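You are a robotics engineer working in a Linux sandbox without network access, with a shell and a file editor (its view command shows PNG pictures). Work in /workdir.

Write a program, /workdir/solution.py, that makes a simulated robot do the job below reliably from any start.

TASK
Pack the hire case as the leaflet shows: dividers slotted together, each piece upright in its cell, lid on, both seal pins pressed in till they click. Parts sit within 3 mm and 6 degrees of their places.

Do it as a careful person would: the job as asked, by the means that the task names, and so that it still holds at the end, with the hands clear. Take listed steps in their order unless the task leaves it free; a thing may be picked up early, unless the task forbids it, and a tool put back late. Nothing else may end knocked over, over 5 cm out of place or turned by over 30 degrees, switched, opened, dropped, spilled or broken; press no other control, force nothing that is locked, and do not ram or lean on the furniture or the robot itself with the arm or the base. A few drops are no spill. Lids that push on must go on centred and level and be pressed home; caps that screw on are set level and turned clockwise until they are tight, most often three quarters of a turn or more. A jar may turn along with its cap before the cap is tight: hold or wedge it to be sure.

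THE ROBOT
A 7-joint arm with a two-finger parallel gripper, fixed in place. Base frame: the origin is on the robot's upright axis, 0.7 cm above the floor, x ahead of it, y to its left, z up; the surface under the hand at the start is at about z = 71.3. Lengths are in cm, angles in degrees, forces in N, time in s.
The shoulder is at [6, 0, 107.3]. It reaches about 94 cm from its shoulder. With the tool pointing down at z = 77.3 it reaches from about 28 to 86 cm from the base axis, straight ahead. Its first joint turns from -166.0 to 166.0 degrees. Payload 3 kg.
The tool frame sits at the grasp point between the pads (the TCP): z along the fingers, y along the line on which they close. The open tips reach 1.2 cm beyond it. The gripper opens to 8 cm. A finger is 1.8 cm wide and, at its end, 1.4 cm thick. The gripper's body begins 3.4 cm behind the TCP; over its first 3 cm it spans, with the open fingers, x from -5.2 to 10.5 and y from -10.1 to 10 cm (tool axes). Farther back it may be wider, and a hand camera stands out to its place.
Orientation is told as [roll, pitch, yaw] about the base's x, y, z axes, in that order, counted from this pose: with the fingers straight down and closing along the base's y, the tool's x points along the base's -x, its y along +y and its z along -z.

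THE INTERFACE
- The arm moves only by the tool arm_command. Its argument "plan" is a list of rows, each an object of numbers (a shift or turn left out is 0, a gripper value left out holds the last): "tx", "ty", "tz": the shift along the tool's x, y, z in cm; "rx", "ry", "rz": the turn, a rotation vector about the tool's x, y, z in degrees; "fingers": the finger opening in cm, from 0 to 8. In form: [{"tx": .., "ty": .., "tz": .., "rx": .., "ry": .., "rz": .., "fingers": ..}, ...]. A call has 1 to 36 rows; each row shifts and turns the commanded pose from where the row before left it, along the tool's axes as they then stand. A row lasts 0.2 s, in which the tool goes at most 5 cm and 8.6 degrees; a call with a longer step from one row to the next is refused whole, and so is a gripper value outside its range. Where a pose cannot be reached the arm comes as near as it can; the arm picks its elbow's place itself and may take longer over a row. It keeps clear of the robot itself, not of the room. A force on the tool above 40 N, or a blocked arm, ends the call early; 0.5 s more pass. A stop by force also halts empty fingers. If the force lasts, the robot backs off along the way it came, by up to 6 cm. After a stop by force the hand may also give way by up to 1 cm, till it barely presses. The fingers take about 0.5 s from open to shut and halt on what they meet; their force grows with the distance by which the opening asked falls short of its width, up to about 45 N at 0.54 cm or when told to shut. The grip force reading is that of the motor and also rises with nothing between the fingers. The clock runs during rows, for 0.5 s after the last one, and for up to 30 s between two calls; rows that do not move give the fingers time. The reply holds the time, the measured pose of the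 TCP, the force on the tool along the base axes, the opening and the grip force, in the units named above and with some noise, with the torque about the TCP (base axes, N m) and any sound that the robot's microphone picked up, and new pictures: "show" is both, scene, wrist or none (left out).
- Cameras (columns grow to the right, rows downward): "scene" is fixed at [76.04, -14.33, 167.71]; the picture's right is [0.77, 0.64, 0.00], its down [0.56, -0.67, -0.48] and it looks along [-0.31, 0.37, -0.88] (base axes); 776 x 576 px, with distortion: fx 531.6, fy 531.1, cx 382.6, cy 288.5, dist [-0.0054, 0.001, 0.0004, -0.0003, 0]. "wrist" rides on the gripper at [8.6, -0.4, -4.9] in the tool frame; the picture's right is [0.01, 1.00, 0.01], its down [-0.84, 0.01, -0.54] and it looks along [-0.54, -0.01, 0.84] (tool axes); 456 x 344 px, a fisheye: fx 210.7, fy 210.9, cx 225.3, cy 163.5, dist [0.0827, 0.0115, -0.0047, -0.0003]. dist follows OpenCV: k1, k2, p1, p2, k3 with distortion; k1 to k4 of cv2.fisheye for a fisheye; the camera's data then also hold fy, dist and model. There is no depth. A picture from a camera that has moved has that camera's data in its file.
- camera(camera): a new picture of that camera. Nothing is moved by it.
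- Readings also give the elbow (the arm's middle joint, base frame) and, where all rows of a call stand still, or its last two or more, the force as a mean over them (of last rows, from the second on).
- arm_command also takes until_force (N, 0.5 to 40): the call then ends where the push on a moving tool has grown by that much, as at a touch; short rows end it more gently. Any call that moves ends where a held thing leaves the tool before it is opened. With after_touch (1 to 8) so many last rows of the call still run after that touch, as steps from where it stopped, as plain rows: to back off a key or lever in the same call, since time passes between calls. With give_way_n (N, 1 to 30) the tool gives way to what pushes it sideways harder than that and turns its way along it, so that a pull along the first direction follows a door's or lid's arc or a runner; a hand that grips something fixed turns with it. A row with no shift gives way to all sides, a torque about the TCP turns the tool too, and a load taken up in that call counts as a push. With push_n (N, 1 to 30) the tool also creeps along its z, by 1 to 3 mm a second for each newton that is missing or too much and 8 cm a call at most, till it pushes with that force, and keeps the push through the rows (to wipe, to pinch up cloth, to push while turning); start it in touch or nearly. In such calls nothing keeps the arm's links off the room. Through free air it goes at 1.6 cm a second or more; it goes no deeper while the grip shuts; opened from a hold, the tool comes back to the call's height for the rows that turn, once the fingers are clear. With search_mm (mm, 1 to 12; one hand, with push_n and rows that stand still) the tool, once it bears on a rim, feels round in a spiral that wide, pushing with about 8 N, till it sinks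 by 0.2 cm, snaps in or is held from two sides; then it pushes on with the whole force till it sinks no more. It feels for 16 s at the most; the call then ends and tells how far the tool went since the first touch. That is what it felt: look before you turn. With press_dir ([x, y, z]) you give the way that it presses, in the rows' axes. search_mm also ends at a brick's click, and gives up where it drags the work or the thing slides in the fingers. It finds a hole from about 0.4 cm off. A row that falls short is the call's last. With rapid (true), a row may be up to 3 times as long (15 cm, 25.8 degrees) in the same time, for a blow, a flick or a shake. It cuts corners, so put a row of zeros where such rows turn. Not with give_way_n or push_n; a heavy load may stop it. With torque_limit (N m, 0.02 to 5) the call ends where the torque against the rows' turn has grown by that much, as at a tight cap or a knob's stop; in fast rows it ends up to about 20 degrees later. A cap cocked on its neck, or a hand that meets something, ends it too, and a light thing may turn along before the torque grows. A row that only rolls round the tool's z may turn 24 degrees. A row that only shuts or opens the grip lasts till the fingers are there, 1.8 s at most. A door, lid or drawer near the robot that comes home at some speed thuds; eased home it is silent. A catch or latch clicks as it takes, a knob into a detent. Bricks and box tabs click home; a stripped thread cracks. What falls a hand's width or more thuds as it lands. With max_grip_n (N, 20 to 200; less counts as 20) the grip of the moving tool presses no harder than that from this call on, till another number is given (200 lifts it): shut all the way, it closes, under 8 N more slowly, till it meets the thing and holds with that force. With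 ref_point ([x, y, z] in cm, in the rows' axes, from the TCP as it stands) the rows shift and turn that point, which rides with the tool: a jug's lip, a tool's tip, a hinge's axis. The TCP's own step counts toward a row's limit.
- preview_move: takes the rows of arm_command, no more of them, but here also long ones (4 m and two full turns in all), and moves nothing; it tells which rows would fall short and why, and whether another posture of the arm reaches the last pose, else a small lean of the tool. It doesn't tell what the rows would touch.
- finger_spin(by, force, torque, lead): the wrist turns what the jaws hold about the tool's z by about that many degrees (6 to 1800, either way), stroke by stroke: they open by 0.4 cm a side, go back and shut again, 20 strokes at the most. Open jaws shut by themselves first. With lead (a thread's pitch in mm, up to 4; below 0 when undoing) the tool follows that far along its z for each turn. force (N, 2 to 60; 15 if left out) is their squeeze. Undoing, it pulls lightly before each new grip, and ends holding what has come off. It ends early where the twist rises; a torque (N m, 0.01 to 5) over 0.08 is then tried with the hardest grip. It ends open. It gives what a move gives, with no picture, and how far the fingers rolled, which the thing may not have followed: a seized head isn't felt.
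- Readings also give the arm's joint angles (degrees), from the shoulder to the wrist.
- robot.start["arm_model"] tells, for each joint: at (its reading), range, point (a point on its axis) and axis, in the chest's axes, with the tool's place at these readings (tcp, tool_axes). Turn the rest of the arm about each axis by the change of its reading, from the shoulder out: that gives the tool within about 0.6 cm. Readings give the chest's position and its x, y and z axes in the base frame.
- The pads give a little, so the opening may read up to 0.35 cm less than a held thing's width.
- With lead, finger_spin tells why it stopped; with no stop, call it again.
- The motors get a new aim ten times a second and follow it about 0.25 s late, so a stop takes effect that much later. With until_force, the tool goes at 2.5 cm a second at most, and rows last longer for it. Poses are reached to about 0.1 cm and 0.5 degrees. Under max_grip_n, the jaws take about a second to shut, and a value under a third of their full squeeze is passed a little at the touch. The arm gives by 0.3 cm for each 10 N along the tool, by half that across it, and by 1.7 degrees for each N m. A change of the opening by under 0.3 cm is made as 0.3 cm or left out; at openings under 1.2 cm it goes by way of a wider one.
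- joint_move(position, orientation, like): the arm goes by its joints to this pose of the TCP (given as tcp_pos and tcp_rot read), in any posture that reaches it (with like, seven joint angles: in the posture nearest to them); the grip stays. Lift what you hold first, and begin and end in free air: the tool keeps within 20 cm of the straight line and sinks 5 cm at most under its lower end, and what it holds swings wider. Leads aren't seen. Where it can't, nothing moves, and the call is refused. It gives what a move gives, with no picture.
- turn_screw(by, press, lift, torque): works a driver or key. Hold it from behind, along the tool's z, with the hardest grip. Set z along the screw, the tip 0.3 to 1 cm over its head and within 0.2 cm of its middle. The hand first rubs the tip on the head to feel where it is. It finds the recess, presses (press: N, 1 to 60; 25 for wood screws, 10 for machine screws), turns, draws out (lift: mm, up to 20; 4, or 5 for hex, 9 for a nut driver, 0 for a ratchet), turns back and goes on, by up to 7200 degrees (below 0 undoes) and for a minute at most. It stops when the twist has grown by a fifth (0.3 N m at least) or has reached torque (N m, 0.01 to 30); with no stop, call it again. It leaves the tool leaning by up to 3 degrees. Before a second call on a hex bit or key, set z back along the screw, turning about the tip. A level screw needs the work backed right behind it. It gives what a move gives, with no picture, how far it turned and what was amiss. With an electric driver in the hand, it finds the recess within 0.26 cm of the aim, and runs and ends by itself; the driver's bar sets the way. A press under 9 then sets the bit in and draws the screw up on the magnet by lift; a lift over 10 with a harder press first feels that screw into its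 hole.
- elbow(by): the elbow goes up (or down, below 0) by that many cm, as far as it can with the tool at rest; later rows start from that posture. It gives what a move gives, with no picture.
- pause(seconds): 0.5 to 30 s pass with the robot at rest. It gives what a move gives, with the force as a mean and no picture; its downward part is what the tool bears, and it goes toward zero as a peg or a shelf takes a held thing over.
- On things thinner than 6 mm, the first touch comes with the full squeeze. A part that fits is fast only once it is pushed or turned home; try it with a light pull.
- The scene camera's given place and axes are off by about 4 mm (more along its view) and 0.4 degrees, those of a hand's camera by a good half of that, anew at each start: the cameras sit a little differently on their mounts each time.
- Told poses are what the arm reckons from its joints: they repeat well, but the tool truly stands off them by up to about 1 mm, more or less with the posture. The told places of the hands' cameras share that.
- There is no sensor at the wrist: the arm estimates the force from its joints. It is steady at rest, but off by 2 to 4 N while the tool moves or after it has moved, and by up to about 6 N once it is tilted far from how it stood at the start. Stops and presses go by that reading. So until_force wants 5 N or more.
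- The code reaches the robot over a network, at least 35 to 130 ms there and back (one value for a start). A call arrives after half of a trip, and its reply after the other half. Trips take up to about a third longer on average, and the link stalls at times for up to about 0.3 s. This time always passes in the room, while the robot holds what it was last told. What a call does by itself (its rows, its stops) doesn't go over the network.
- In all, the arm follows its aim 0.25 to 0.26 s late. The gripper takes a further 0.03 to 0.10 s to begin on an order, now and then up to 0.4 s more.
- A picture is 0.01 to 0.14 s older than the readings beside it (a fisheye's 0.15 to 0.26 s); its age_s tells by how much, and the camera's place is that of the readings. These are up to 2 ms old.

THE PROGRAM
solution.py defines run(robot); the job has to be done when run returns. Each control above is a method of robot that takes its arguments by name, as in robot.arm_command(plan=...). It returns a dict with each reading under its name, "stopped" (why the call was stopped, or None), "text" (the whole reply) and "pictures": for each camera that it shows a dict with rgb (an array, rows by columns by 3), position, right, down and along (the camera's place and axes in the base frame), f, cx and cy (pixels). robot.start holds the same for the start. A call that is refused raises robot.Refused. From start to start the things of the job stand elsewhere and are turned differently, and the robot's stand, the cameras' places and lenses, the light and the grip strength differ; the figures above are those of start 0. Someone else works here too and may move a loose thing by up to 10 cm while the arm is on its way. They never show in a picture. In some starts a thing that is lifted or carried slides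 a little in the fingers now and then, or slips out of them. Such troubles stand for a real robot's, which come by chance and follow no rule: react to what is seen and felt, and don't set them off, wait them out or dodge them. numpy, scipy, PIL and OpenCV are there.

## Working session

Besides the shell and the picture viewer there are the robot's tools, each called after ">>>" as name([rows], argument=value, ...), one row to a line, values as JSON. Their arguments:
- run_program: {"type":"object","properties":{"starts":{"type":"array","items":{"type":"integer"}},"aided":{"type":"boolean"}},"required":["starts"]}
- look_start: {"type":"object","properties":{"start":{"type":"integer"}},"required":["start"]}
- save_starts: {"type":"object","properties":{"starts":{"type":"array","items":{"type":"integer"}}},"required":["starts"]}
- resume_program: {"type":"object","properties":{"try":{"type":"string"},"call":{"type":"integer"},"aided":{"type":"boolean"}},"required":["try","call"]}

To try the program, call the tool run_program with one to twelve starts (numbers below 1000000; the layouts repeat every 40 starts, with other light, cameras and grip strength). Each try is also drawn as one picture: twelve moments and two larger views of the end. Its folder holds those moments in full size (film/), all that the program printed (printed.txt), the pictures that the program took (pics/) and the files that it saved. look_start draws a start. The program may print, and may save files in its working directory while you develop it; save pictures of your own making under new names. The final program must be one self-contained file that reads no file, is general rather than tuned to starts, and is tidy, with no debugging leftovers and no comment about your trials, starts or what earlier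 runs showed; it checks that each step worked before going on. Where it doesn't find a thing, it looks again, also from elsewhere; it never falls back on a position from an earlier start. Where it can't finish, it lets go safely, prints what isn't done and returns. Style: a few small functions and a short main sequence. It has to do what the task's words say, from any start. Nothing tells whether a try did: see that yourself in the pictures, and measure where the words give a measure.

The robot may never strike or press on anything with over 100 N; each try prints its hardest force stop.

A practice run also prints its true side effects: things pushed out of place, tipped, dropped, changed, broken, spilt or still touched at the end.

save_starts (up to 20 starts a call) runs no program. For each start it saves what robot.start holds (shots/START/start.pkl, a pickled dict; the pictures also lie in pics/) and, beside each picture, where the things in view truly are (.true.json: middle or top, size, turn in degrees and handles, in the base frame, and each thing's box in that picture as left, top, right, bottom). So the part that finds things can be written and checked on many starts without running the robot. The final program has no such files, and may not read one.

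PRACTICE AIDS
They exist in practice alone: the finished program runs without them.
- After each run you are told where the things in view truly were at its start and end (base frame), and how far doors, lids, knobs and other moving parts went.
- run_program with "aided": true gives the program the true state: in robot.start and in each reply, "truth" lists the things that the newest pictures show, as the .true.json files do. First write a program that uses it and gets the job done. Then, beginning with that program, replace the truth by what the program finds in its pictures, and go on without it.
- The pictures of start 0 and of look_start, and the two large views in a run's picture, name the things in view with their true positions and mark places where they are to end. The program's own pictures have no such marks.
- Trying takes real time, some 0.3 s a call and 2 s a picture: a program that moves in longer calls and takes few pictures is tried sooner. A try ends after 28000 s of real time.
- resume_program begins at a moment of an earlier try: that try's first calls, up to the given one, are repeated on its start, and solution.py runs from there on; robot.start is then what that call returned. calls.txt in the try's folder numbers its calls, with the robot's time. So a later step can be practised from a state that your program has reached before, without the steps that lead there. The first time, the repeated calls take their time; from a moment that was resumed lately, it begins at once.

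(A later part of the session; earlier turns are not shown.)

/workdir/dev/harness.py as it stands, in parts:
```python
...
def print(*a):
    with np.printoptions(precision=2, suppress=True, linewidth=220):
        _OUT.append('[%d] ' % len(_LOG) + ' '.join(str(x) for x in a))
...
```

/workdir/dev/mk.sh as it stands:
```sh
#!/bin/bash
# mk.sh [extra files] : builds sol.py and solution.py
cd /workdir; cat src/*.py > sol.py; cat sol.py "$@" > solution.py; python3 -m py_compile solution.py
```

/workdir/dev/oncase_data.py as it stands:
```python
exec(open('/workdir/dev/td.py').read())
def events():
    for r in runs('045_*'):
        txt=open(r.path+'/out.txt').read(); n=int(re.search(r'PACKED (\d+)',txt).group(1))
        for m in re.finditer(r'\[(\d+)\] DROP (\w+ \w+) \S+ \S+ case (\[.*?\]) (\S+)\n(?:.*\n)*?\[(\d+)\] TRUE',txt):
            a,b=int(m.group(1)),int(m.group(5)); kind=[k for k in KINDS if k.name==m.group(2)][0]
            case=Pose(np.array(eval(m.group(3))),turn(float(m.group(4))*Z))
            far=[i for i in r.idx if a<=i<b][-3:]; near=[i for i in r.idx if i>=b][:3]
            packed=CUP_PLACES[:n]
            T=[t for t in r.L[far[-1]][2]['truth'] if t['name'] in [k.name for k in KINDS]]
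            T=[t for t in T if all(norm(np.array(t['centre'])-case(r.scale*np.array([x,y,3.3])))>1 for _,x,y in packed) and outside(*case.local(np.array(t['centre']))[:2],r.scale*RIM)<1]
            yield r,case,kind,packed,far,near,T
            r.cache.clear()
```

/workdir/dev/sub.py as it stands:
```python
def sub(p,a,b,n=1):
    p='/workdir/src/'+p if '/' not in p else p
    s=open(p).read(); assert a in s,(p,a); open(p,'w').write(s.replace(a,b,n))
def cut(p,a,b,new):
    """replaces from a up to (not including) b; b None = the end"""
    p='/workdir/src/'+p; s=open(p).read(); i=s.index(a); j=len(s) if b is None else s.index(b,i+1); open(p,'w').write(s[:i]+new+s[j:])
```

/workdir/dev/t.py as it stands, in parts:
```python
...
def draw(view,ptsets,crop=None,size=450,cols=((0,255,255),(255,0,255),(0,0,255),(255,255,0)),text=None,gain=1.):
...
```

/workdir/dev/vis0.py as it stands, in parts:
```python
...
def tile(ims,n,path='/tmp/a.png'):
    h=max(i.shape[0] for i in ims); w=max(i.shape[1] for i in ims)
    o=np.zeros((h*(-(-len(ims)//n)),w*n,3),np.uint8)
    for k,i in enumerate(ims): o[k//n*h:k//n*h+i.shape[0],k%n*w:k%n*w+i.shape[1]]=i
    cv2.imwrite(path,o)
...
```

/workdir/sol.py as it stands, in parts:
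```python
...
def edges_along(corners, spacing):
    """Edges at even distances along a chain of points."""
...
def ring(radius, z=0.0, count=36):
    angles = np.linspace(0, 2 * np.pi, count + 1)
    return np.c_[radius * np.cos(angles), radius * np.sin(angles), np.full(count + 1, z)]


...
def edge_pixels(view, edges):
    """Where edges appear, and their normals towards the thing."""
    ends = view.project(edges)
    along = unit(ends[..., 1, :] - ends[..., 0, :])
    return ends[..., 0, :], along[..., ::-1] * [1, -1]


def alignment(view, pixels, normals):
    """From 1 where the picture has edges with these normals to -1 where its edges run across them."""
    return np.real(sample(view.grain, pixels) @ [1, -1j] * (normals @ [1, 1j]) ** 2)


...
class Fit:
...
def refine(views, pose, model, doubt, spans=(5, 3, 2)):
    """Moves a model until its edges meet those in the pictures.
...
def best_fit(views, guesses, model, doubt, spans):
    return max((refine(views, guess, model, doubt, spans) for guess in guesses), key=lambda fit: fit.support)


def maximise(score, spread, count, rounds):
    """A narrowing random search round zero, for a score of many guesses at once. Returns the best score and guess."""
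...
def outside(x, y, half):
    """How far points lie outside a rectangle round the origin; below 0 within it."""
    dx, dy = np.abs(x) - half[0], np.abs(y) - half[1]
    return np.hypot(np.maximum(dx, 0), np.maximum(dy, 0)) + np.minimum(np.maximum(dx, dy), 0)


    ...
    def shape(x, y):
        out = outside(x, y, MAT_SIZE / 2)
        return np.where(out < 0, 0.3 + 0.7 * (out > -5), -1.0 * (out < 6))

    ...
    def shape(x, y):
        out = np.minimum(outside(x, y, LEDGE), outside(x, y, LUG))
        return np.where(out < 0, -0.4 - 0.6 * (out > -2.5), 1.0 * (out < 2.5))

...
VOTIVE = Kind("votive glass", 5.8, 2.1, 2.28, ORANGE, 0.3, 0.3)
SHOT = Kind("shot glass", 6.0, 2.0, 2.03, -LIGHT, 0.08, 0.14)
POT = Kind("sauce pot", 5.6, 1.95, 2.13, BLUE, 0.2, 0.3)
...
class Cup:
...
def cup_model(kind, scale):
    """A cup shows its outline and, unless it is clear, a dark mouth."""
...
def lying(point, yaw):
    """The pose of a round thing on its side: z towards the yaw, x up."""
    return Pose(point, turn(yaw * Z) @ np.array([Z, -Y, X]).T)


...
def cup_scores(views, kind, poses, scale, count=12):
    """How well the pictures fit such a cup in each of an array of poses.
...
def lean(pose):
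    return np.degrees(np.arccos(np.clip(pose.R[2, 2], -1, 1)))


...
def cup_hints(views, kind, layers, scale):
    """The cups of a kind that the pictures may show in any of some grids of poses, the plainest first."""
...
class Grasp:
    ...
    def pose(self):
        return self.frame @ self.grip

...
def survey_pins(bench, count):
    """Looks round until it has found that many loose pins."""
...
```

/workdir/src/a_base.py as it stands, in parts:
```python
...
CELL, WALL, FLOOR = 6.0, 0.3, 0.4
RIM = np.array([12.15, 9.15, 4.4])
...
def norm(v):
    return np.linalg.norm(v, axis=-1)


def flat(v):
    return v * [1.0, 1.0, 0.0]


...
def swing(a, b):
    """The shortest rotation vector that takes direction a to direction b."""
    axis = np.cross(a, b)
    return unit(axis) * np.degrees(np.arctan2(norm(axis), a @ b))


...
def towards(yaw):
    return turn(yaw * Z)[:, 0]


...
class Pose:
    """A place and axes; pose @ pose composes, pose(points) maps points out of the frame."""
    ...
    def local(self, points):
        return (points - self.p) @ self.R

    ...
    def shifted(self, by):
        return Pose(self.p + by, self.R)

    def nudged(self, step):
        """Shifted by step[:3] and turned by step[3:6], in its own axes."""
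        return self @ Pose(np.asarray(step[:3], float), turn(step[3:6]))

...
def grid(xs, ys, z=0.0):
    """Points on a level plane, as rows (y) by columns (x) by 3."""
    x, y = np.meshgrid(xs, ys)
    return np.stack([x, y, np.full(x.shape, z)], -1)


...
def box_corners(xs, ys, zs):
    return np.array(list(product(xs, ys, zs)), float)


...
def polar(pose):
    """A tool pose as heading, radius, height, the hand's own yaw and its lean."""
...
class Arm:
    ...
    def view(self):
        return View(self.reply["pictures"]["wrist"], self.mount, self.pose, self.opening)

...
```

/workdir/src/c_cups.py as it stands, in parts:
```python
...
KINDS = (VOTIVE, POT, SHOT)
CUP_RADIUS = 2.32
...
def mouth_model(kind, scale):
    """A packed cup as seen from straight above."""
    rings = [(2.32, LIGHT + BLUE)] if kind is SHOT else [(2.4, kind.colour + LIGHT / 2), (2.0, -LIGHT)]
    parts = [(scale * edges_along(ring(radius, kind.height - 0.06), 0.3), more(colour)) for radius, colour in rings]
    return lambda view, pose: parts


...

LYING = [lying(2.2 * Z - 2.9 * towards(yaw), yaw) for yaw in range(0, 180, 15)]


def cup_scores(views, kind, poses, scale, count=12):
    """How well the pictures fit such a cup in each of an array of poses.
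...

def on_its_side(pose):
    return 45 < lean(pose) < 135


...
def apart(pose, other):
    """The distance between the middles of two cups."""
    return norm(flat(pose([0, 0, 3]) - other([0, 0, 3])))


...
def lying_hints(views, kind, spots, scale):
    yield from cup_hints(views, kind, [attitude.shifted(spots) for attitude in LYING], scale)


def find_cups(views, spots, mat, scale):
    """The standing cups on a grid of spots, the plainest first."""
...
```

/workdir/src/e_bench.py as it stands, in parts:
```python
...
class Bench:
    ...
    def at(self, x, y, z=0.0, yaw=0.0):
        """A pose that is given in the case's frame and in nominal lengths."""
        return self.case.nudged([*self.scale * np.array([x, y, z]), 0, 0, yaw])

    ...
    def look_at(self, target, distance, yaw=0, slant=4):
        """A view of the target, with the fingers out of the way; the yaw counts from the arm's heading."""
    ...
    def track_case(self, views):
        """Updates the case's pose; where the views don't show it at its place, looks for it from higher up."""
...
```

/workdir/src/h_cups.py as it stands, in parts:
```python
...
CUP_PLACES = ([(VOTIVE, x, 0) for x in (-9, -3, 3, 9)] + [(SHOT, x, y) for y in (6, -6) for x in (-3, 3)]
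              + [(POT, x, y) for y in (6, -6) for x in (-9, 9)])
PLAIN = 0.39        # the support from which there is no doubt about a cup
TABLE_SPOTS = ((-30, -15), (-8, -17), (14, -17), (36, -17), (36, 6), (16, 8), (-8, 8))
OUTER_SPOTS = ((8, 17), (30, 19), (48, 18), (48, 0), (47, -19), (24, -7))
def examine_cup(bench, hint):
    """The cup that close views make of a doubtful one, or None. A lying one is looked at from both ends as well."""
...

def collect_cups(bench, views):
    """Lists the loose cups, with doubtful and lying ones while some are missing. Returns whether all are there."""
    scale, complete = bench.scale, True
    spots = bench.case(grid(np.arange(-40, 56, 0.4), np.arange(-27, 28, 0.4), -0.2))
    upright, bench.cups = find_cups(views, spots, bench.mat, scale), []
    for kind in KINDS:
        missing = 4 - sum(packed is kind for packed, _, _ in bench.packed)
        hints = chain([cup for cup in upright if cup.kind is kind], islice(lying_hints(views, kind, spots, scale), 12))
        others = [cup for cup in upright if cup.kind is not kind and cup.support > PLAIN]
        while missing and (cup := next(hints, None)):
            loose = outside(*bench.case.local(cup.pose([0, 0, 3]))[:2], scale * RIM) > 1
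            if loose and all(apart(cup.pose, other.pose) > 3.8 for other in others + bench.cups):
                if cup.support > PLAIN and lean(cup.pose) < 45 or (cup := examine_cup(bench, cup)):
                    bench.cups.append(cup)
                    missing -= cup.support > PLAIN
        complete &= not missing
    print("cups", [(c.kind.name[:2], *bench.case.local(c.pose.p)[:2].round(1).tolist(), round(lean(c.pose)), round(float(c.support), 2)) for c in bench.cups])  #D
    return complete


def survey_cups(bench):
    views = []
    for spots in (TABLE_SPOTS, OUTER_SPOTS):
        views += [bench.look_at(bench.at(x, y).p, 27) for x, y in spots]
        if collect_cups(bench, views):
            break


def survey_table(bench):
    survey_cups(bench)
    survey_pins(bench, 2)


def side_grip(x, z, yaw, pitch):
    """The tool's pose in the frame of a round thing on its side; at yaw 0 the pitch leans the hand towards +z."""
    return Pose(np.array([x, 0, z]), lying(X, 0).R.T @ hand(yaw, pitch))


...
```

View /tmp/a.png

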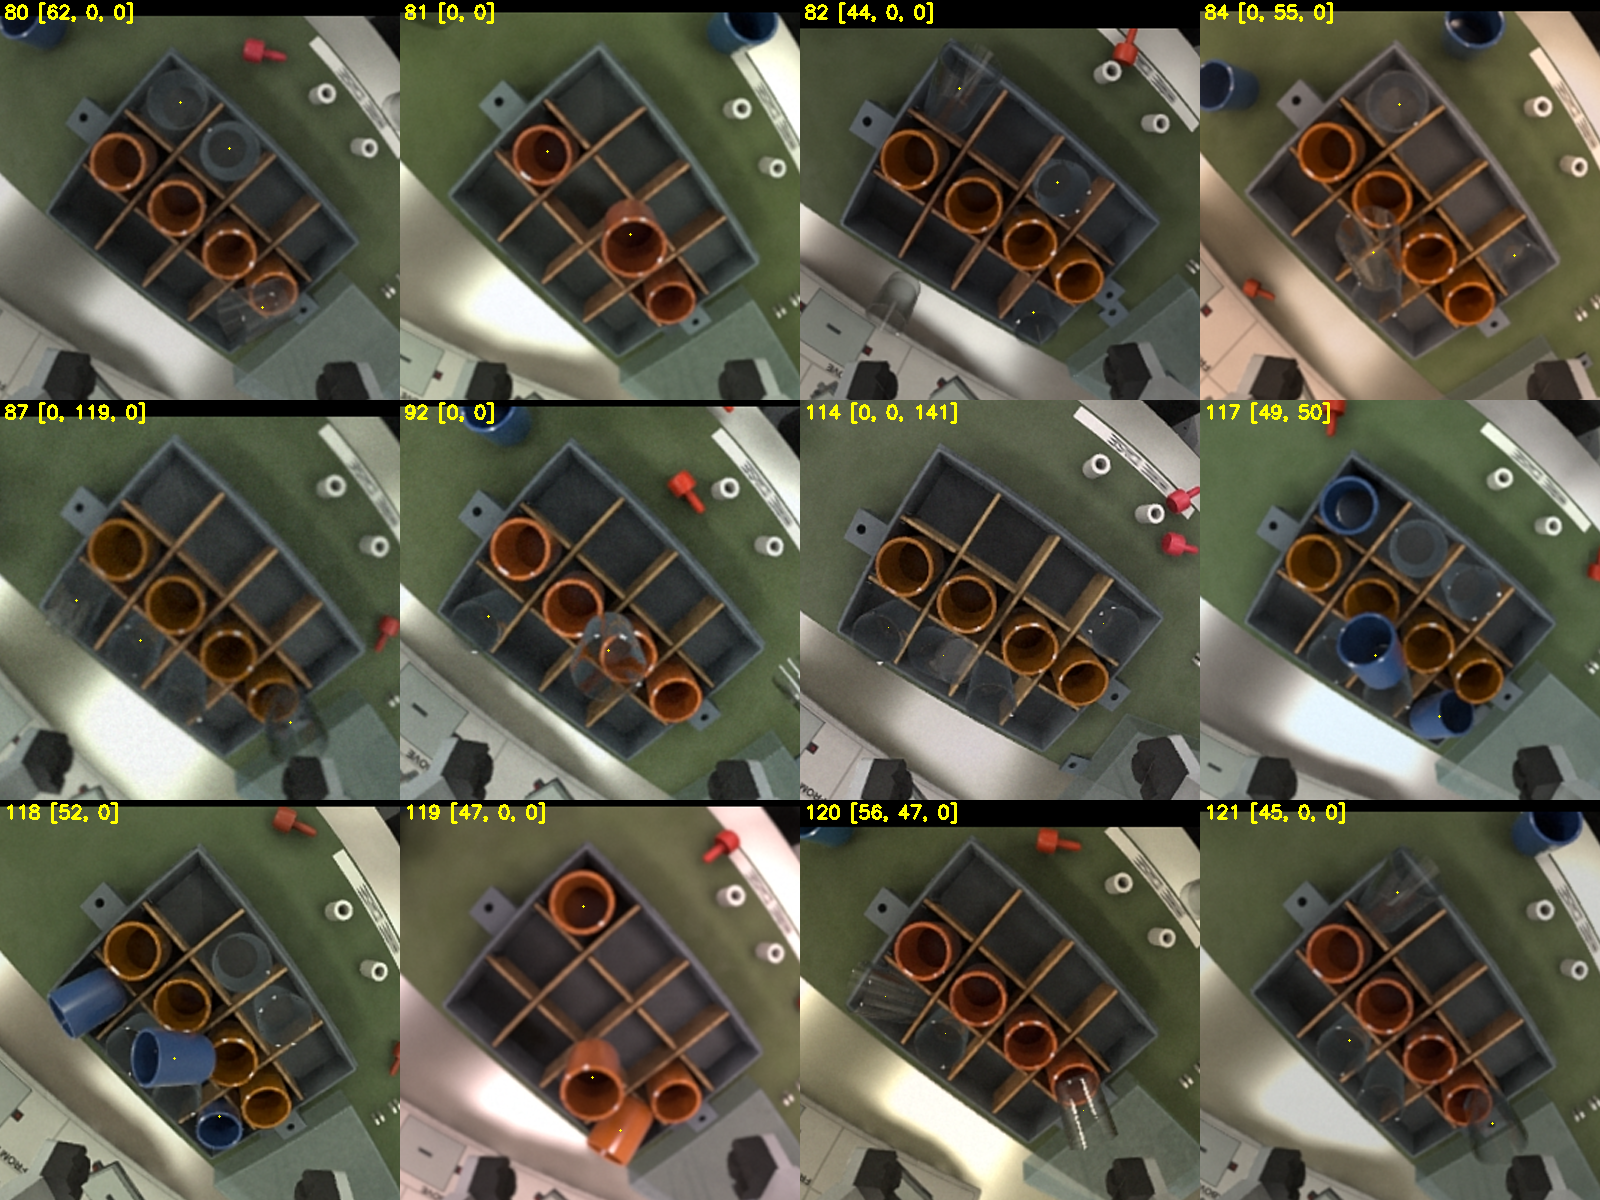

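```bash
cd /workdir && dev/mk.sh dev/harness.py; cat > /tmp/oc.py <<'EOF'
exec(open('/workdir/dev/oncase_data.py').read())
def perched(middles, tilts):
    axes = Rotation.from_rotvec(np.reshape(tilts,(-1,3)), degrees=True).as_matrix().reshape(np.shape(tilts)+(3,))
    return Pose(middles - 2.9 * axes[..., 2], axes)
def fit_perched(views, kind, pose, scale):
    middle, tilt = pose([0,0,2.9]), swing(Z, pose.R[:,2])
    def poses(steps):
        return perched(middle + steps[..., :3], flat(tilt + steps[..., 3:]))
    score, step = maximise(lambda steps: cup_scores(views, kind, poses(steps), scale, 30), (0.4,0.4,0.5,10,10,0), 150, 6)
    return Cup(kind, poses(step), score)
def strays(views, kind, case, packed, scale, n=6):
    spots = case(scale*grid(np.arange(-11,11.1,.4), np.arange(-8,8.1,.4)))
    layers = [perched(spots + scale*z*Z, 0*Z) for z in (3.3, 7, 9.2)]
    layers += [perched(spots + scale*z*Z, 50*towards(yaw)) for z in (4.9, 7.5) for yaw in range(0,360,30)]
    mids = [case(scale*np.array([x,y,3.3])) for _,x,y in packed]
    hints = (h for h in cup_hints(views, kind, layers, scale) if all(norm(h.pose([0,0,2.9])-m)>3.8 for m in mids))
    return [(h,fit_perched(views, kind, h.pose, scale)) for h in islice(hints,n)]
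if __name__=='__main__':
  for r,case,kind,packed,far,near,T in events():
    t0=time.time(); V=[r.view(i) for i in far]
    S=strays(V,kind,case,packed,r.scale); T=[t for t in T if t['name']==kind.name]
    out=[]
    for h,c in S:
        m=c.pose([0,0,2.9]); t=min(T,key=lambda t:norm(t['centre']-m)); d=norm(t['centre']-m)
        out.append(('%.2f>%.2f'%(h.support,c.support))+(' [d%.1f %d/%d]'%(d,lean(c.pose),t['tilt']) if d<3 else ''))
    print(r.k,kind.name[:2],[t['tilt'] for t in T],' | '.join(out),'%.0fs'%(time.time()-t0))
EOF
python3 /tmp/oc.py
```

```text
80 sh [0] 0.41>0.45 | 0.39>0.46 [d0.7 8/0] | 0.36>0.43 | 0.34>0.44 | 0.34>-0.07 | 0.33>0.33 3s
80 sh [0, 0] 0.47>0.53 [d0.6 7/0] | 0.41>0.45 | 0.36>0.44 [d0.2 3/0] | 0.35>0.41 | 0.35>0.39 | 0.34>0.44 3s
80 sh [62, 0, 0] 0.47>0.52 [d0.2 3/0] | 0.40>0.46 | 0.37>0.44 [d2.5 5/0] | 0.35>0.42 [d2.2 9/62] | 0.34>0.41 | 0.34>0.51 3s
81 vo [0] 0.69>0.72 [d0.4 1/0] 2s
81 vo [0, 0] 0.69>0.72 [d0.3 2/0] | 0.52>0.57 [d0.7 7/0] 2s
82 sh [0] 0.43>0.44 | 0.38>0.49 | 0.37>0.45 | 0.37>0.16 | 0.35>0.41 | 0.35>0.39 3s
82 sh [45, 0] 0.40>0.16 | 0.39>0.49 | 0.35>0.30 | 0.35>0.44 | 0.34>0.44 | 0.32>0.41 3s
82 sh [44, 0, 0] 0.38>0.51 | 0.36>0.47 | 0.35>0.10 | 0.34>0.30 | 0.34>0.31 | 0.33>0.35 3s
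84 sh [0] 0.39>0.42 | 0.37>0.46 | 0.36>0.39 | 0.35>0.25 | 0.35>0.40 | 0.35>0.38 [d0.4 3/0] 3s
84 sh [0, 54] 0.37>0.50 | 0.37>0.42 | 0.36>0.45 | 0.35>0.39 | 0.33>0.42 | 0.32>0.36 3s
84 sh [0, 55, 0] 0.38>0.43 | 0.36>0.44 | 0.36>0.36 | 0.34>0.37 | 0.32>0.40 | 0.31>0.20 3s
87 sh [0] 0.41>0.41 | 0.41>0.55 [d0.7 5/0] | 0.35>0.37 | 0.34>0.39 | 0.34>0.49 | 0.32>0.42 3s
87 sh [0, 0] 0.40>0.53 [d0.7 4/0] | 0.38>0.43 [d1.0 11/0] | 0.36>0.42 | 0.35>0.37 | 0.33>0.42 | 0.32>0.40 3s
87 sh [0, 119, 0] 0.39>0.40 | 0.38>0.43 [d0.8 5/0] | 0.37>0.49 [d0.5 9/0] | 0.34>0.40 | 0.32>0.38 | 0.30>0.39 3s
92 sh [0] 0.46>0.51 | 0.38>0.43 | 0.36>0.50 | 0.36>0.47 | 0.31>0.36 | 0.30>0.42 3s
92 sh [0, 0] 0.41>0.46 | 0.33>0.44 | 0.31>0.47 | 0.31>0.40 | 0.27>0.34 [d2.7 49/0] | 0.27>0.44 3s
92 sh [0, 0] 0.44>0.44 | 0.33>0.47 | 0.32>0.42 | 0.31>0.45 | 0.30>0.38 | 0.28>0.38 3s
114 sh [47] 0.37>0.46 | 0.36>0.40 | 0.34>0.00 | 0.34>0.53 | 0.33>0.42 | 0.32>0.38 3s
114 sh [0, 47] 0.38>0.38 | 0.36>0.46 | 0.34>0.51 | 0.33>0.44 | 0.33>0.42 | 0.32>0.39 3s
114 sh [0, 0, 141] 0.48>0.53 [d0.3 1/0] | 0.40>0.40 | 0.36>0.48 | 0.35>0.43 | 0.34>0.51 | 0.33>0.43 3s
117 sa [50] 0.74>0.79 [d0.1 58/50] | 0.44>0.44 | 0.40>0.52 | 0.37>0.42 3s
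117 sa [50, 49] 0.85>0.86 [d0.4 53/49] | 0.74>0.78 [d0.3 55/50] 2s
117 sa [49, 50] 0.85>0.86 [d0.5 46/50] | 0.74>0.79 [d0.1 58/49] | 0.65>0.69 3s
118 sa [52] 0.78>0.88 [d0.3 52/52] 2s
118 sa [52, 0] 0.78>0.88 [d0.4 51/52] | 0.67>0.79 [d0.5 18/0] 2s
118 sa [52, 0] 0.77>0.88 [d0.4 50/52] | 0.77>0.81 | 0.67>0.77 [d0.7 19/0] 2s
119 vo [0] 0.52>0.58 [d0.8 32/0] 2s
119 vo [0, 0] 0.69>0.70 [d0.2 2/0] | 0.52>0.57 [d1.6 41/0] 2s
119 vo [47, 0, 0] 0.68>0.70 [d0.3 1/0] | 0.59>0.65 [d0.3 48/47] | 0.52>0.59 [d0.7 13/0] 2s
120 sh [0] 0.40>0.44 | 0.39>0.06 | 0.39>0.47 [d0.7 6/0] | 0.37>0.03 | 0.34>0.35 | 0.33>0.46 3s
120 sh [47, 0] 0.40>0.45 [d0.1 2/0] | 0.36>0.49 | 0.35>0.41 | 0.34>0.04 | 0.34>0.35 | 0.33>0.44 3s
120 sh [56, 47, 0] 0.40>0.47 [d1.5 8/0] | 0.37>0.40 | 0.36>0.01 | 0.34>0.41 | 0.33>0.48 | 0.33>0.41 3s
121 sh [0] 0.42>0.46 [d0.4 3/0] | 0.40>0.49 | 0.40>0.19 | 0.37>0.48 | 0.35>0.43 | 0.35>0.45 3s
121 sh [45, 0] 0.41>0.46 [d1.1 9/0] | 0.39>0.13 | 0.37>0.47 | 0.36>0.39 | 0.35>0.39 | 0.35>0.46 3s
121 sh [45, 0, 0] 0.41>0.47 [d1.0 4/0] | 0.40>0.30 | 0.38>0.53 [d0.8 10/0] | 0.37>0.46 | 0.36>0.46 | 0.35>0.48 3s
```

```bash
cd /workdir && cat > /tmp/v.py <<'EOF'
exec(open('/workdir/dev/oncase_data.py').read())
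ims=[];last={}
for r,case,kind,packed,far,near,T in events():
    if r.k in (82,87,114,92):
        v=r.view(far[2]); crop=case(box_corners((-13,13),(-10,10),(3,7))); P=[np.array([t['centre'] for t in T])]
        a=draw(v,P,crop=crop,size=500,text=str(r.k)+' '+str([t['tilt'] for t in T]),gain=1.6)
        rgb=v.data['rgb']
        g=v.colour[...,2]; v.data['rgb']=np.repeat(np.clip((g-np.median(g)+0.9)*190,0,255)[...,None],3,2); b=draw(v,P,crop=crop,size=500)
        g=norm(v.grain); v.data['rgb']=np.repeat(np.clip(g*255,0,255)[...,None],3,2); c=draw(v,P,crop=crop,size=500)
        last[r.k]=[a,b,c]
tile(sum(list(last.values())[:3],[]),3)
EOF
rm -f /tmp/a.png; python3 /tmp/v.py; for d in runs/0[2-4]*; do grep -B3 "left the tool" $d/out.txt 2>/dev/null | grep -E "^\[[0-9]+\] (votive|shot|sauce)" | sed "s|^|$d |" | cut -c1-50; done | wc -l; grep -l "packed and sealed" runs/0[2-4]*/out.txt | wc -l
```

```text
20
79
```

View /tmp/a.png

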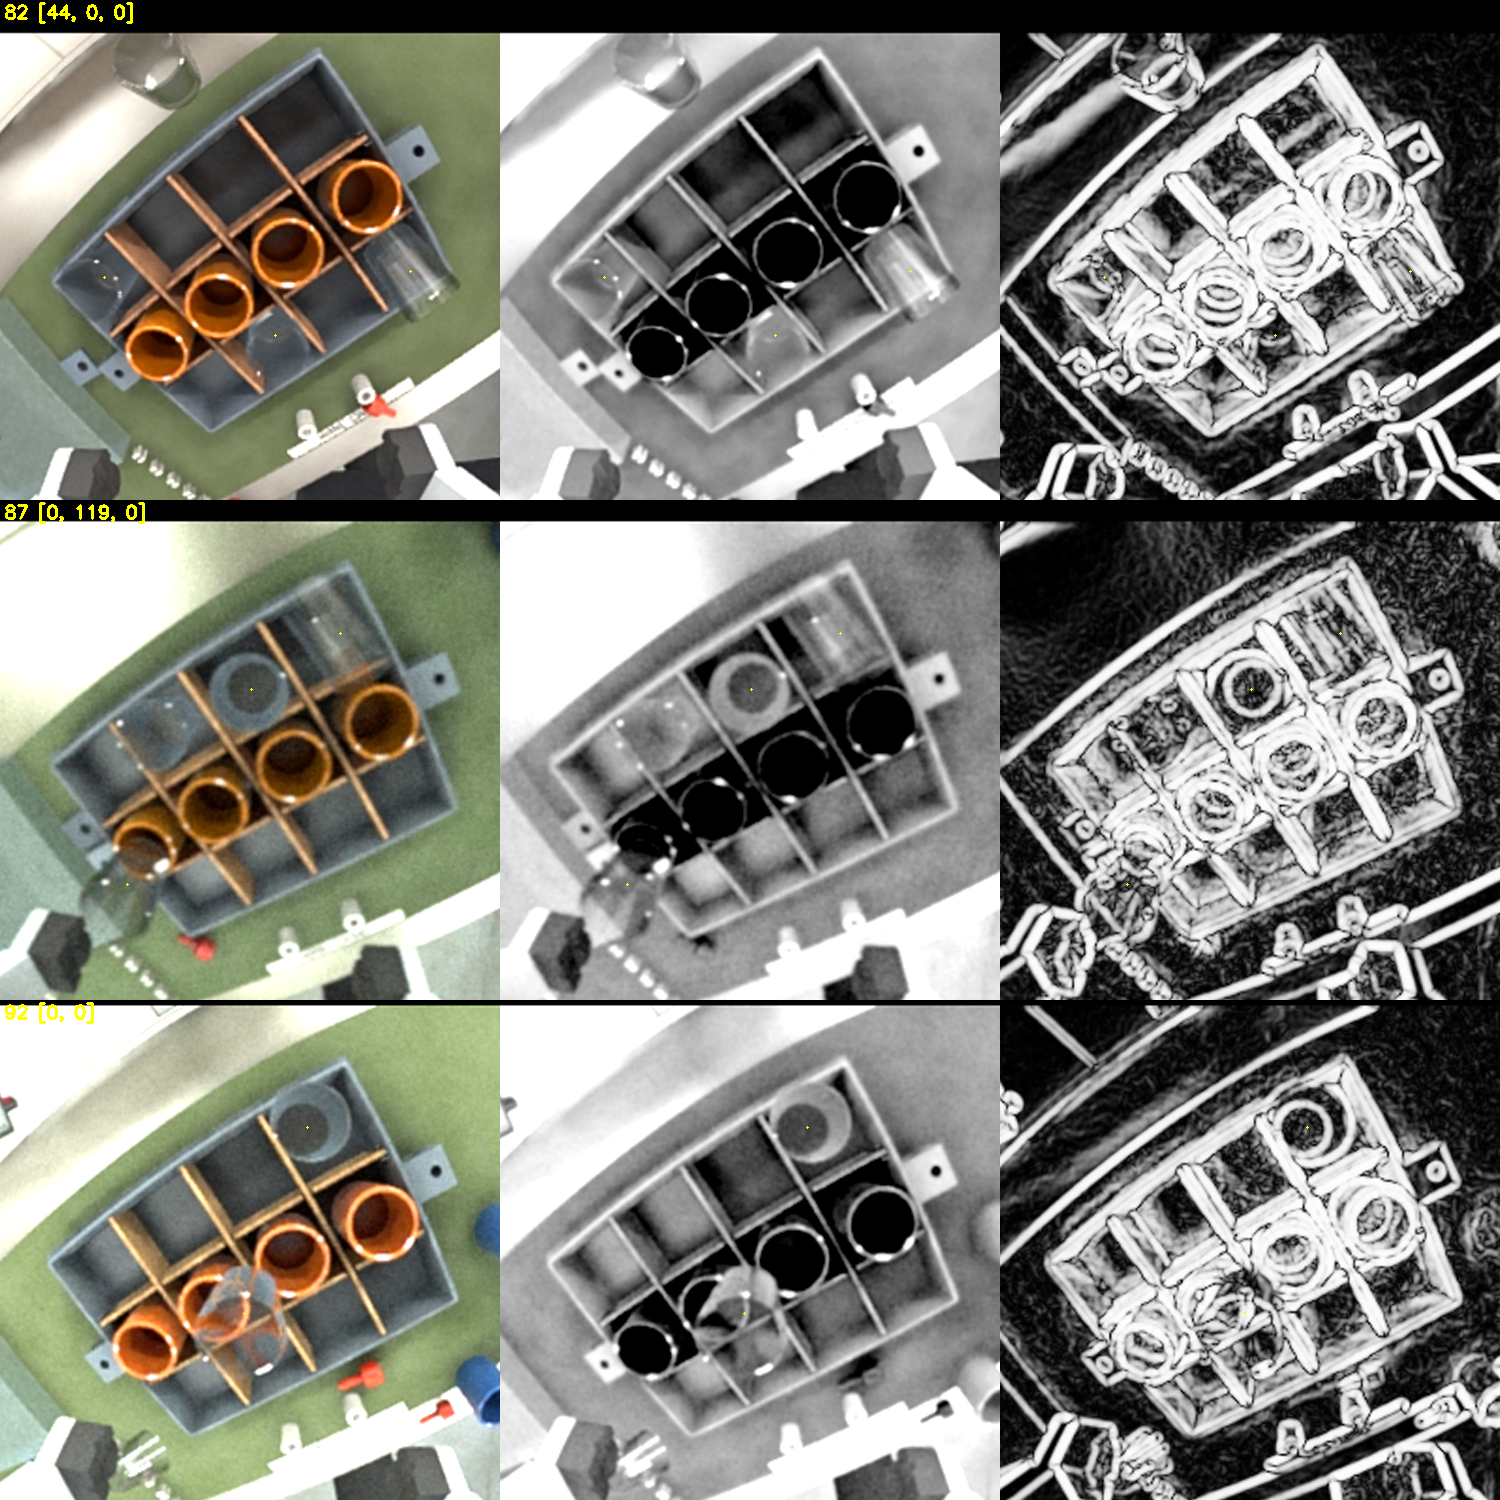

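```bash
cd /workdir && cat > /tmp/oc2.py <<'EOF'
__name__='x'
exec(open('/tmp/oc.py').read())
col=np.float32(eval(sys.argv[1])); con=float(sys.argv[2]); both=int(sys.argv[3])
HAZE=replace(SHOT,colour=col,contrast=con,least=0.05)
sol.kind_by_colour=lambda v,p:HAZE
for r,case,kind,packed,far,near,T in events():
    if kind is not SHOT: continue
    t0=time.time(); V=[r.view(i) for i in far+near*both]
    S=strays(V,HAZE,case,packed,r.scale,5); T=[t for t in T if t['name']==kind.name]
    out=[]
    for h,c in sorted(S,key=lambda s:-s[1].support):
        m=c.pose([0,0,2.9]); t=min(T,key=lambda t:norm(t['centre']-m)); d=norm(t['centre']-m)
        out.append(('%.2f'%(c.support))+(' [d%.1f %d/%d]'%(d,lean(c.pose),t['tilt']) if d<3 else ''))
    print(r.k,[t['tilt'] for t in T],' | '.join(out))
EOF
python3 /tmp/oc2.py "[0,0,1]" 0.15 0 > /tmp/o1 & python3 /tmp/oc2.py "[-0.5,0,1]" 0.1 0 > /tmp/o2; wait; cat /tmp/o1; echo; cat /tmp/o2
```

```text
80 [0] 0.54 | 0.49 | 0.47 | 0.42 [d1.4 52/0] | 0.37
80 [0, 0] 0.57 [d0.3 2/0] | 0.42 [d0.2 4/0] | 0.41 | 0.37 | 0.35
80 [62, 0, 0] 0.57 [d0.2 2/0] | 0.43 [d0.7 4/0] | 0.42 | 0.42 | 0.38
82 [0] 0.56 [d1.8 61/0] | 0.51 | 0.50 | 0.41 | 0.35
82 [45, 0] 0.56 | 0.55 [d1.7 65/0] | 0.48 | 0.43 [d1.0 30/45] | 0.38
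82 [44, 0, 0] 0.69 [d0.5 3/0] | 0.59 [d1.4 70/44] | 0.55 | 0.45 [d2.0 57/0] | 0.34
84 [0] 0.58 [d1.0 56/0] | 0.53 | 0.52 | 0.47 | 0.37
84 [0, 54] 0.55 [d0.8 6/54] | 0.54 | 0.52 | 0.51 | 0.51
84 [0, 55, 0] 0.54 | 0.54 [d1.1 7/55] | 0.52 | 0.51 | 0.48
87 [0] 0.61 | 0.58 | 0.48 | 0.37 | 0.36
87 [0, 0] 0.66 [d0.3 5/0] | 0.58 | 0.56 | 0.52 | 0.47
87 [0, 119, 0] 0.62 [d0.8 5/0] | 0.58 | 0.52 | 0.52 | 0.47
92 [0] 0.74 [d0.3 2/0] | 0.41 | 0.37 | 0.36 | 0.35
92 [0, 0] 0.74 [d0.4 2/0] | 0.51 | 0.44 | 0.39 | 0.31
92 [0, 0] 0.73 [d0.4 3/0] | 0.60 | 0.56 | 0.38 | 0.31
114 [47] 0.38 | 0.36 | 0.35 | 0.32 | 0.29
114 [0, 47] 0.55 [d1.1 4/0] | 0.48 [d2.6 49/0] | 0.45 | 0.38 | 0.29 [d2.2 49/0]
114 [0, 0, 141] 0.56 [d1.4 5/0] | 0.49 [d2.6 49/0] | 0.48 [d0.6 66/141] | 0.39 | 0.29
120 [0] 0.65 [d0.3 4/0] | 0.57 | 0.52 | 0.50 | 0.49
120 [47, 0] 0.64 [d0.1 5/0] | 0.55 | 0.54 | 0.51 | 0.31
120 [56, 47, 0] 0.64 [d0.2 6/0] | 0.53 | 0.48 [d1.3 40/56] | 0.46 | 0.40 [d1.0 51/47]
121 [0] 0.60 | 0.56 [d1.0 2/0] | 0.44 | 0.44 | 0.39
121 [45, 0] 0.61 | 0.54 [d0.7 1/0] | 0.44 | 0.43 [d1.1 59/45] | 0.40
121 [45, 0, 0] 0.60 | 0.56 [d0.8 1/0] | 0.44 | 0.43 | 0.42 [d1.6 55/45]

80 [0] 0.60 [d0.7 5/0] | 0.58 | 0.52 | 0.50 | 0.41
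80 [0, 0] 0.65 [d0.3 3/0] | 0.54 [d0.6 4/0] | 0.52 | 0.39 | 0.38
80 [62, 0, 0] 0.65 [d0.2 3/0] | 0.55 [d0.6 3/0] | 0.52 | 0.50 [d0.4 54/62] | 0.46
82 [0] 0.70 | 0.58 | 0.49 [d1.6 50/0] | 0.42 | 0.40
82 [45, 0] 0.69 | 0.66 [d0.9 60/45] | 0.53 | 0.49 [d1.7 48/0] | 0.41
82 [44, 0, 0] 0.68 [d1.2 67/0] | 0.63 [d1.3 67/44] | 0.50 [d1.7 47/0] | 0.49 [d2.3 39/0] | 0.40
84 [0] 0.61 | 0.59 | 0.55 [d1.7 47/0] | 0.55 | 0.50
84 [0, 54] 0.61 | 0.59 | 0.56 [d1.2 6/54] | 0.55 [d1.6 48/0] | 0.54
84 [0, 55, 0] 0.64 [d1.1 56/0] | 0.64 | 0.59 [d1.6 3/55] | 0.55 [d1.9 51/0] | 0.48 [d2.3 80/55]
87 [0] 0.55 | 0.54 | 0.53 | 0.50 | 0.47
87 [0, 0] 0.74 [d0.2 4/0] | 0.53 | 0.52 | 0.51 | 0.49
87 [0, 119, 0] 0.72 [d0.1 3/0] | 0.62 | 0.57 | 0.55 | 0.51
92 [0] 0.73 [d0.3 2/0] | 0.54 | 0.51 | 0.49 | 0.49
92 [0, 0] 0.73 [d0.1 1/0] | 0.54 | 0.51 | 0.50 | 0.48
92 [0, 0] 0.73 [d0.2 1/0] | 0.54 | 0.54 | 0.53 | 0.52
114 [47] 0.50 [d1.5 59/47] | 0.49 | 0.44 | 0.42 | 0.39
114 [0, 47] 0.61 [d2.1 41/0] | 0.49 [d2.2 38/0] | 0.43 | 0.40 [d1.5 77/47] | 0.37
114 [0, 0, 141] 0.54 [d2.5 50/0] | 0.52 | 0.49 [d2.2 38/0] | 0.47 [d1.0 36/141] | 0.39
120 [0] 0.76 [d0.2 4/0] | 0.65 | 0.51 | 0.50 | 0.48
120 [47, 0] 0.73 [d0.1 5/0] | 0.64 [d1.0 74/47] | 0.61 | 0.57 | 0.48
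120 [56, 47, 0] 0.73 [d0.0 4/0] | 0.64 [d1.1 73/47] | 0.57 | 0.48 | 0.46 [d1.5 50/56]
121 [0] 0.69 [d0.5 0/0] | 0.61 | 0.50 | 0.48 | 0.47
121 [45, 0] 0.69 [d0.6 2/0] | 0.60 [d0.8 60/45] | 0.60 | 0.54 | 0.48
121 [45, 0, 0] 0.68 [d0.4 0/0] | 0.61 | 0.60 [d0.8 64/45] | 0.46 | 0.42
```

```bash
cd /workdir && grep -n "lean(" src/*.py | grep -v "#D" | cut -c1-170; grep -n "on_its_side" src/*.py | cut -c1-60 | wc -l; cat > /tmp/oc3.py <<'EOF'
exec(open('/workdir/dev/oncase_data.py').read())
PERCHED = [Pose(4.2 * Z), Pose(6.2 * Z)] + [lying(z * Z, yaw).nudged([0, 0, 0, 0, 40, 0]) @ Pose(-2.9 * Z) for z in (4.9, 7.3) for yaw in range(0, 360, 15)]
def strays(views, kind, case, packed, scale, n=3):
    spots = case(scale*grid(np.arange(-12,12,.4), np.arange(-9,9,.4)))
    mids = [case(scale*np.array([x,y,3.3])) for _,x,y in packed]
    hints = (h for h in cup_hints(views, kind, [a.shifted(spots) for a in PERCHED], scale) if all(norm(h.pose([0,0,2.9])-m)>4 for m in mids))
    return [(h,refine(views,h.pose,cup_model(kind,scale),(.5,.5,.5,8,8),(6,4,3,2))) for h in islice(hints,n)]
for r,case,kind,packed,far,near,T in events():
    if kind is SHOT and r.k not in (80,92): continue
    t0=time.time(); V=[r.view(i) for i in far]
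    for k in ([kind] if kind is not SHOT else [VOTIVE,POT]):
      S=strays(V,k,case,packed,r.scale); out=[]
      for h,c in S:
        m=c.pose([0,0,2.9]); t=min(T,key=lambda t:norm(t['centre']-m)); d=norm(t['centre']-m)
        out.append(('%.2f>%.2f'%(h.support,c.support))+(' [d%.1f %d/%d y%.2f]'%(d,lean(c.pose),t['tilt'],c.pose.R[2,1]) if d<3 else ''))
      print(r.k,k.name[:2],[t['tilt'] for t in T if t['name']==k.name],' | '.join(out),'%.0fs'%(time.time()-t0))
EOF
python3 /tmp/oc3.py
```

```text
src/c_cups.py:112:def lean(pose):
src/c_cups.py:117:    return 45 < lean(pose) < 135
src/c_cups.py:172:    if not 5 < lean(fit.pose) < 25 or not -0.8 < past_mat(fit.pose.p, mat, scale) < 2.6:
src/e_bench.py:240:        axes = turn(swing(frame.R[:, 2], Z) * (lean(frame) < 45)) @ frame.R
src/g_dividers.py:310:            bench.press(top.nudged([along * (lean(fit.pose) > 1.5), 0, 0, 0, 0, 0]), proud, 15)
src/h_cups.py:14:    kind, scale, middle = hint.kind, bench.scale, bench.ground(hint.pose([0, 0, 3 * (lean(hint.pose) > 45)]))
src/h_cups.py:23:    cups = [cup for cup in cups if cup.support > (0.38 if lean(cup.pose) > 45 else 0.28)]
src/h_cups.py:45:                if cup.support > PLAIN and lean(cup.pose) < 45 or (cup := examine_cup(bench, cup)):
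src/h_cups.py:101:        return (standing_grasps if lean(cup.pose) < 90 else laying_grasps)(cup, bench.scale)
src/h_cups.py:142:        upright, detour = lean(grasp.frame) < 45, grasp.cost >= DETOUR
src/i_lid.py:55:    return fit.support > 0.55 and norm(fit.pose.p - place.p) < 0.5 and lean(fit.pose) < 1.8
src/j_pins.py:39:    if lean(pin) > 150:
src/j_pins.py:41:    lies_flat = abs(lean(pin) - 90) < 2 and not -1.2 < past_mat(pin.p, bench.mat, bench.scale) < 4.5
src/j_pins.py:86:    fit = refine([view], pin, pin_model(bench.scale), (0.3, 0.3) if lean(pin) > 150 else (0, 0.3, 0.3, 5), (5, 3, 2))
6
80 vo []  5s
80 sa [] 0.44>0.43 | 0.43>0.36 [d1.2 51/0 y-0.01] 9s
80 vo []  5s
80 sa [] 0.45>0.34 | 0.43>0.22 [d1.2 53/0 y-0.04] | 0.40>0.38 [d1.0 57/0 y0.00] 10s
80 vo []  5s
80 sa [] 0.43>0.24 [d1.2 53/0 y-0.06] | 0.40>0.38 [d0.9 54/0 y-0.00] 10s
81 vo [0] 0.67>0.65 [d0.0 2/0 y-0.01] 5s
81 vo [0, 0] 0.67>0.62 [d0.0 2/0 y-0.01] | 0.52>0.29 [d1.2 45/0 y-0.02] 5s
92 vo [] 0.49>0.32 5s
92 sa [] 0.47>0.30 | 0.46>0.27 | 0.45>0.38 9s
92 vo [] 0.36>0.27 5s
92 sa [] 0.46>0.27 | 0.46>0.27 | 0.45>0.32 10s
92 vo [] 0.36>0.25 5s
92 sa [] 0.46>0.27 | 0.46>0.30 | 0.46>0.32 9s
117 sa [50] 0.77>0.69 [d0.3 51/50 y-0.05] | 0.43>0.26 4s
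117 sa [50, 49] 0.86>0.65 [d0.2 50/49 y0.09] | 0.77>0.68 [d0.3 51/50 y-0.05] 4s
117 sa [49, 50] 0.85>0.66 [d0.2 51/50 y0.08] | 0.77>0.69 [d0.3 51/49 y-0.05] | 0.64>0.33 5s
118 sa [52] 0.86>0.77 [d0.1 54/52 y0.01] 5s
118 sa [52, 0] 0.87>0.79 [d0.2 54/52 y0.02] | 0.64>0.45 [d1.8 51/0 y-0.01] | 0.53>0.33 5s
118 sa [52, 0] 0.85>0.76 [d0.3 54/52 y0.03] | 0.77>0.69 | 0.63>0.45 [d1.8 51/0 y-0.01] 5s
119 vo [0] 0.51>0.31 [d1.4 49/0 y-0.02] 5s
119 vo [0, 0] 0.69>0.53 [d0.2 2/0 y-0.04] | 0.50>0.31 [d1.4 49/0 y-0.02] 5s
119 vo [47, 0, 0] 0.68>0.58 [d0.1 2/0 y-0.03] | 0.66>0.64 [d0.4 51/47 y0.05] | 0.50>0.34 [d1.1 42/0 y0.02] 5s
```

```bash
cd /workdir && cp -r src src_v045 && cat > /tmp/e.py <<'EOF'
exec(open('/workdir/dev/sub.py').read())
sub('c_cups.py','''for yaw in range(0, 180, 15)]
''','''for yaw in range(0, 180, 15)]
PERCHED = [lying(z * Z, yaw).nudged([0, 0, 0, 0, 40, 0]) @ Pose(-2.9 * Z)
           for z, yaw in product((4.9, 7.3), range(0, 360, 15))] + [Pose(4.2 * Z), Pose(6.2 * Z)]
''')
sub('c_cups.py','''def on_its_side(pose):
    return 45 < lean(pose) < 135
''','''def is_upright(pose):
    return lean(pose) < 30


def on_its_side(pose):
    return 30 <= lean(pose) < 150
''')
sub('e_bench.py','(lean(frame) < 45)','is_upright(frame)')
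sub('h_cups.py','3 * (lean(hint.pose) > 45)','3 * on_its_side(hint.pose)')
sub('h_cups.py','(0.38 if lean(cup.pose) > 45 else 0.28)','(0.28 if is_upright(cup.pose) else 0.38)')
sub('h_cups.py','PLAIN and lean(cup.pose) < 45','PLAIN and is_upright(cup.pose)')
sub('h_cups.py','lean(grasp.frame) < 45','is_upright(grasp.frame)')
cut('h_cups.py','def collect_cups','def survey_table','''def is_over_case(bench, cup):
    return outside(*bench.case.local(cup.pose([0, 0, 3]))[:2], bench.scale * RIM) < 1


def collect_cups(bench, views):
    """Lists the loose cups, with doubtful and lying ones while some are missing. Returns the kinds that fall short."""
    scale, short = bench.scale, []
    spots = bench.case(grid(np.arange(-40, 56, 0.4), np.arange(-27, 28, 0.4), -0.2))
    upright, bench.cups = find_cups(views, spots, bench.mat, scale), []
    for kind in KINDS:
        missing = 4 - sum(packed is kind for packed, _, _ in bench.packed)
        hints = chain([cup for cup in upright if cup.kind is kind], islice(lying_hints(views, kind, spots, scale), 12))
        others = [cup for cup in upright if cup.kind is not kind and cup.support > PLAIN]
        while missing and (cup := next(hints, None)):
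            if not is_over_case(bench, cup) and all(apart(cup.pose, other.pose) > 3.8 for other in others + bench.cups):
                if cup.support > PLAIN and is_upright(cup.pose) or (cup := examine_cup(bench, cup)):
                    bench.cups.append(cup)
                    missing -= cup.support > PLAIN
        short += [kind] * bool(missing)
    print("cups", [(c.kind.name[:2], *bench.case.local(c.pose.p)[:2].round(1).tolist(), round(lean(c.pose)), round(float(c.support), 2)) for c in bench.cups])  #D
    return short


def cup_in_cell(bench, kind, x, y):
    """Looks into a cell. Returns the cup of this kind that stands there, or None."""
    view = bench.look_at(bench.at(x, y, kind.height).p, 17, polar(bench.arm.aim)[3], 0)
    bench.track_case([view])
    cell = bench.at(x, y, FLOOR)
    guesses = [cell] + [cell.shifted(0.45 * towards(yaw)) for yaw in range(0, 360, 60)]
    fit = best_fit([view], guesses, mouth_model(kind, bench.scale), (0.3, 0.3), (4, 3, 2))
    rim = edge_pixels(view, fit.pose(bench.scale * edges_along(ring(CUP_RADIUS, kind.height - 0.06), 0.2)))
    print("  seen", cell.local(fit.pose.p)[:2], round(fit.support, 2), round(alignment(view, *rim).mean(), 2))  #D
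    return Cup(kind, fit.pose) if fit.support + alignment(view, *rim).mean() > 1.1 else None


def perched_cup(bench, kind):
    """Looks round the case. Returns the cup of this kind that leans in a cell or sits on top of it, or None."""
    views = [bench.look_at(bench.case([0, 0, 5]), 25, yaw, 18) for yaw in (-60, 45, 150)]
    spots = bench.case(grid(np.arange(-12, 12, 0.4), np.arange(-9, 9, 0.4)))
    for hint in cup_hints(views, kind, [attitude.shifted(spots) for attitude in PERCHED], bench.scale):
        if all(norm(hint.pose([0, 0, 3]) - bench.at(x, y, FLOOR + 3).p) > 4 for _, x, y in bench.packed):
            fit = refine(views, hint.pose, cup_model(kind, bench.scale), (0.5, 0.5, 0.5, 8, 8), (6, 4, 3, 2))
            print("  perched", bench.case.local(fit.pose([0, 0, 3])), round(lean(fit.pose)), round(hint.support, 2), round(fit.support, 2))  #D
            return Cup(kind, fit.pose) if hint.support + fit.support > 1.02 else None
    return None


def search_case(bench, kind):
    """A cup of this kind that has fallen into or onto the case, or None."""
    cups = (cup_in_cell(bench, kind, *place[1:]) for place in CUP_PLACES if place not in bench.packed)
    return next(filter(None, cups), None) or perched_cup(bench, kind)


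def survey_cups(bench):
    """Looks for the cups that aren't packed yet. Returns the kinds that fall short."""
    views = [bench.look_at(bench.at(x, y).p, 27) for x, y in TABLE_SPOTS]
    if not collect_cups(bench, views):
        return []
    return collect_cups(bench, views + [bench.look_at(bench.at(x, y).p, 27) for x, y in OUTER_SPOTS])


''')
cut('h_cups.py','def survey_table','def side_grip','')
sub('f_case.py','''    survey_table(bench)
''','''    survey_cups(bench)
    survey_pins(bench, 2)
''')
EOF
grep -n "survey_table\|survey_cups" src/*.py
```

```text
src/f_case.py:82:    survey_table(bench)
src/g_dividers.py:218:        survey_table(bench)
src/h_cups.py:53:def survey_cups(bench):
src/h_cups.py:61:def survey_table(bench):
src/h_cups.py:62:    survey_cups(bench)
src/h_cups.py:109:        survey_table(bench)
src/h_cups.py:193:    survey_cups(bench)
```

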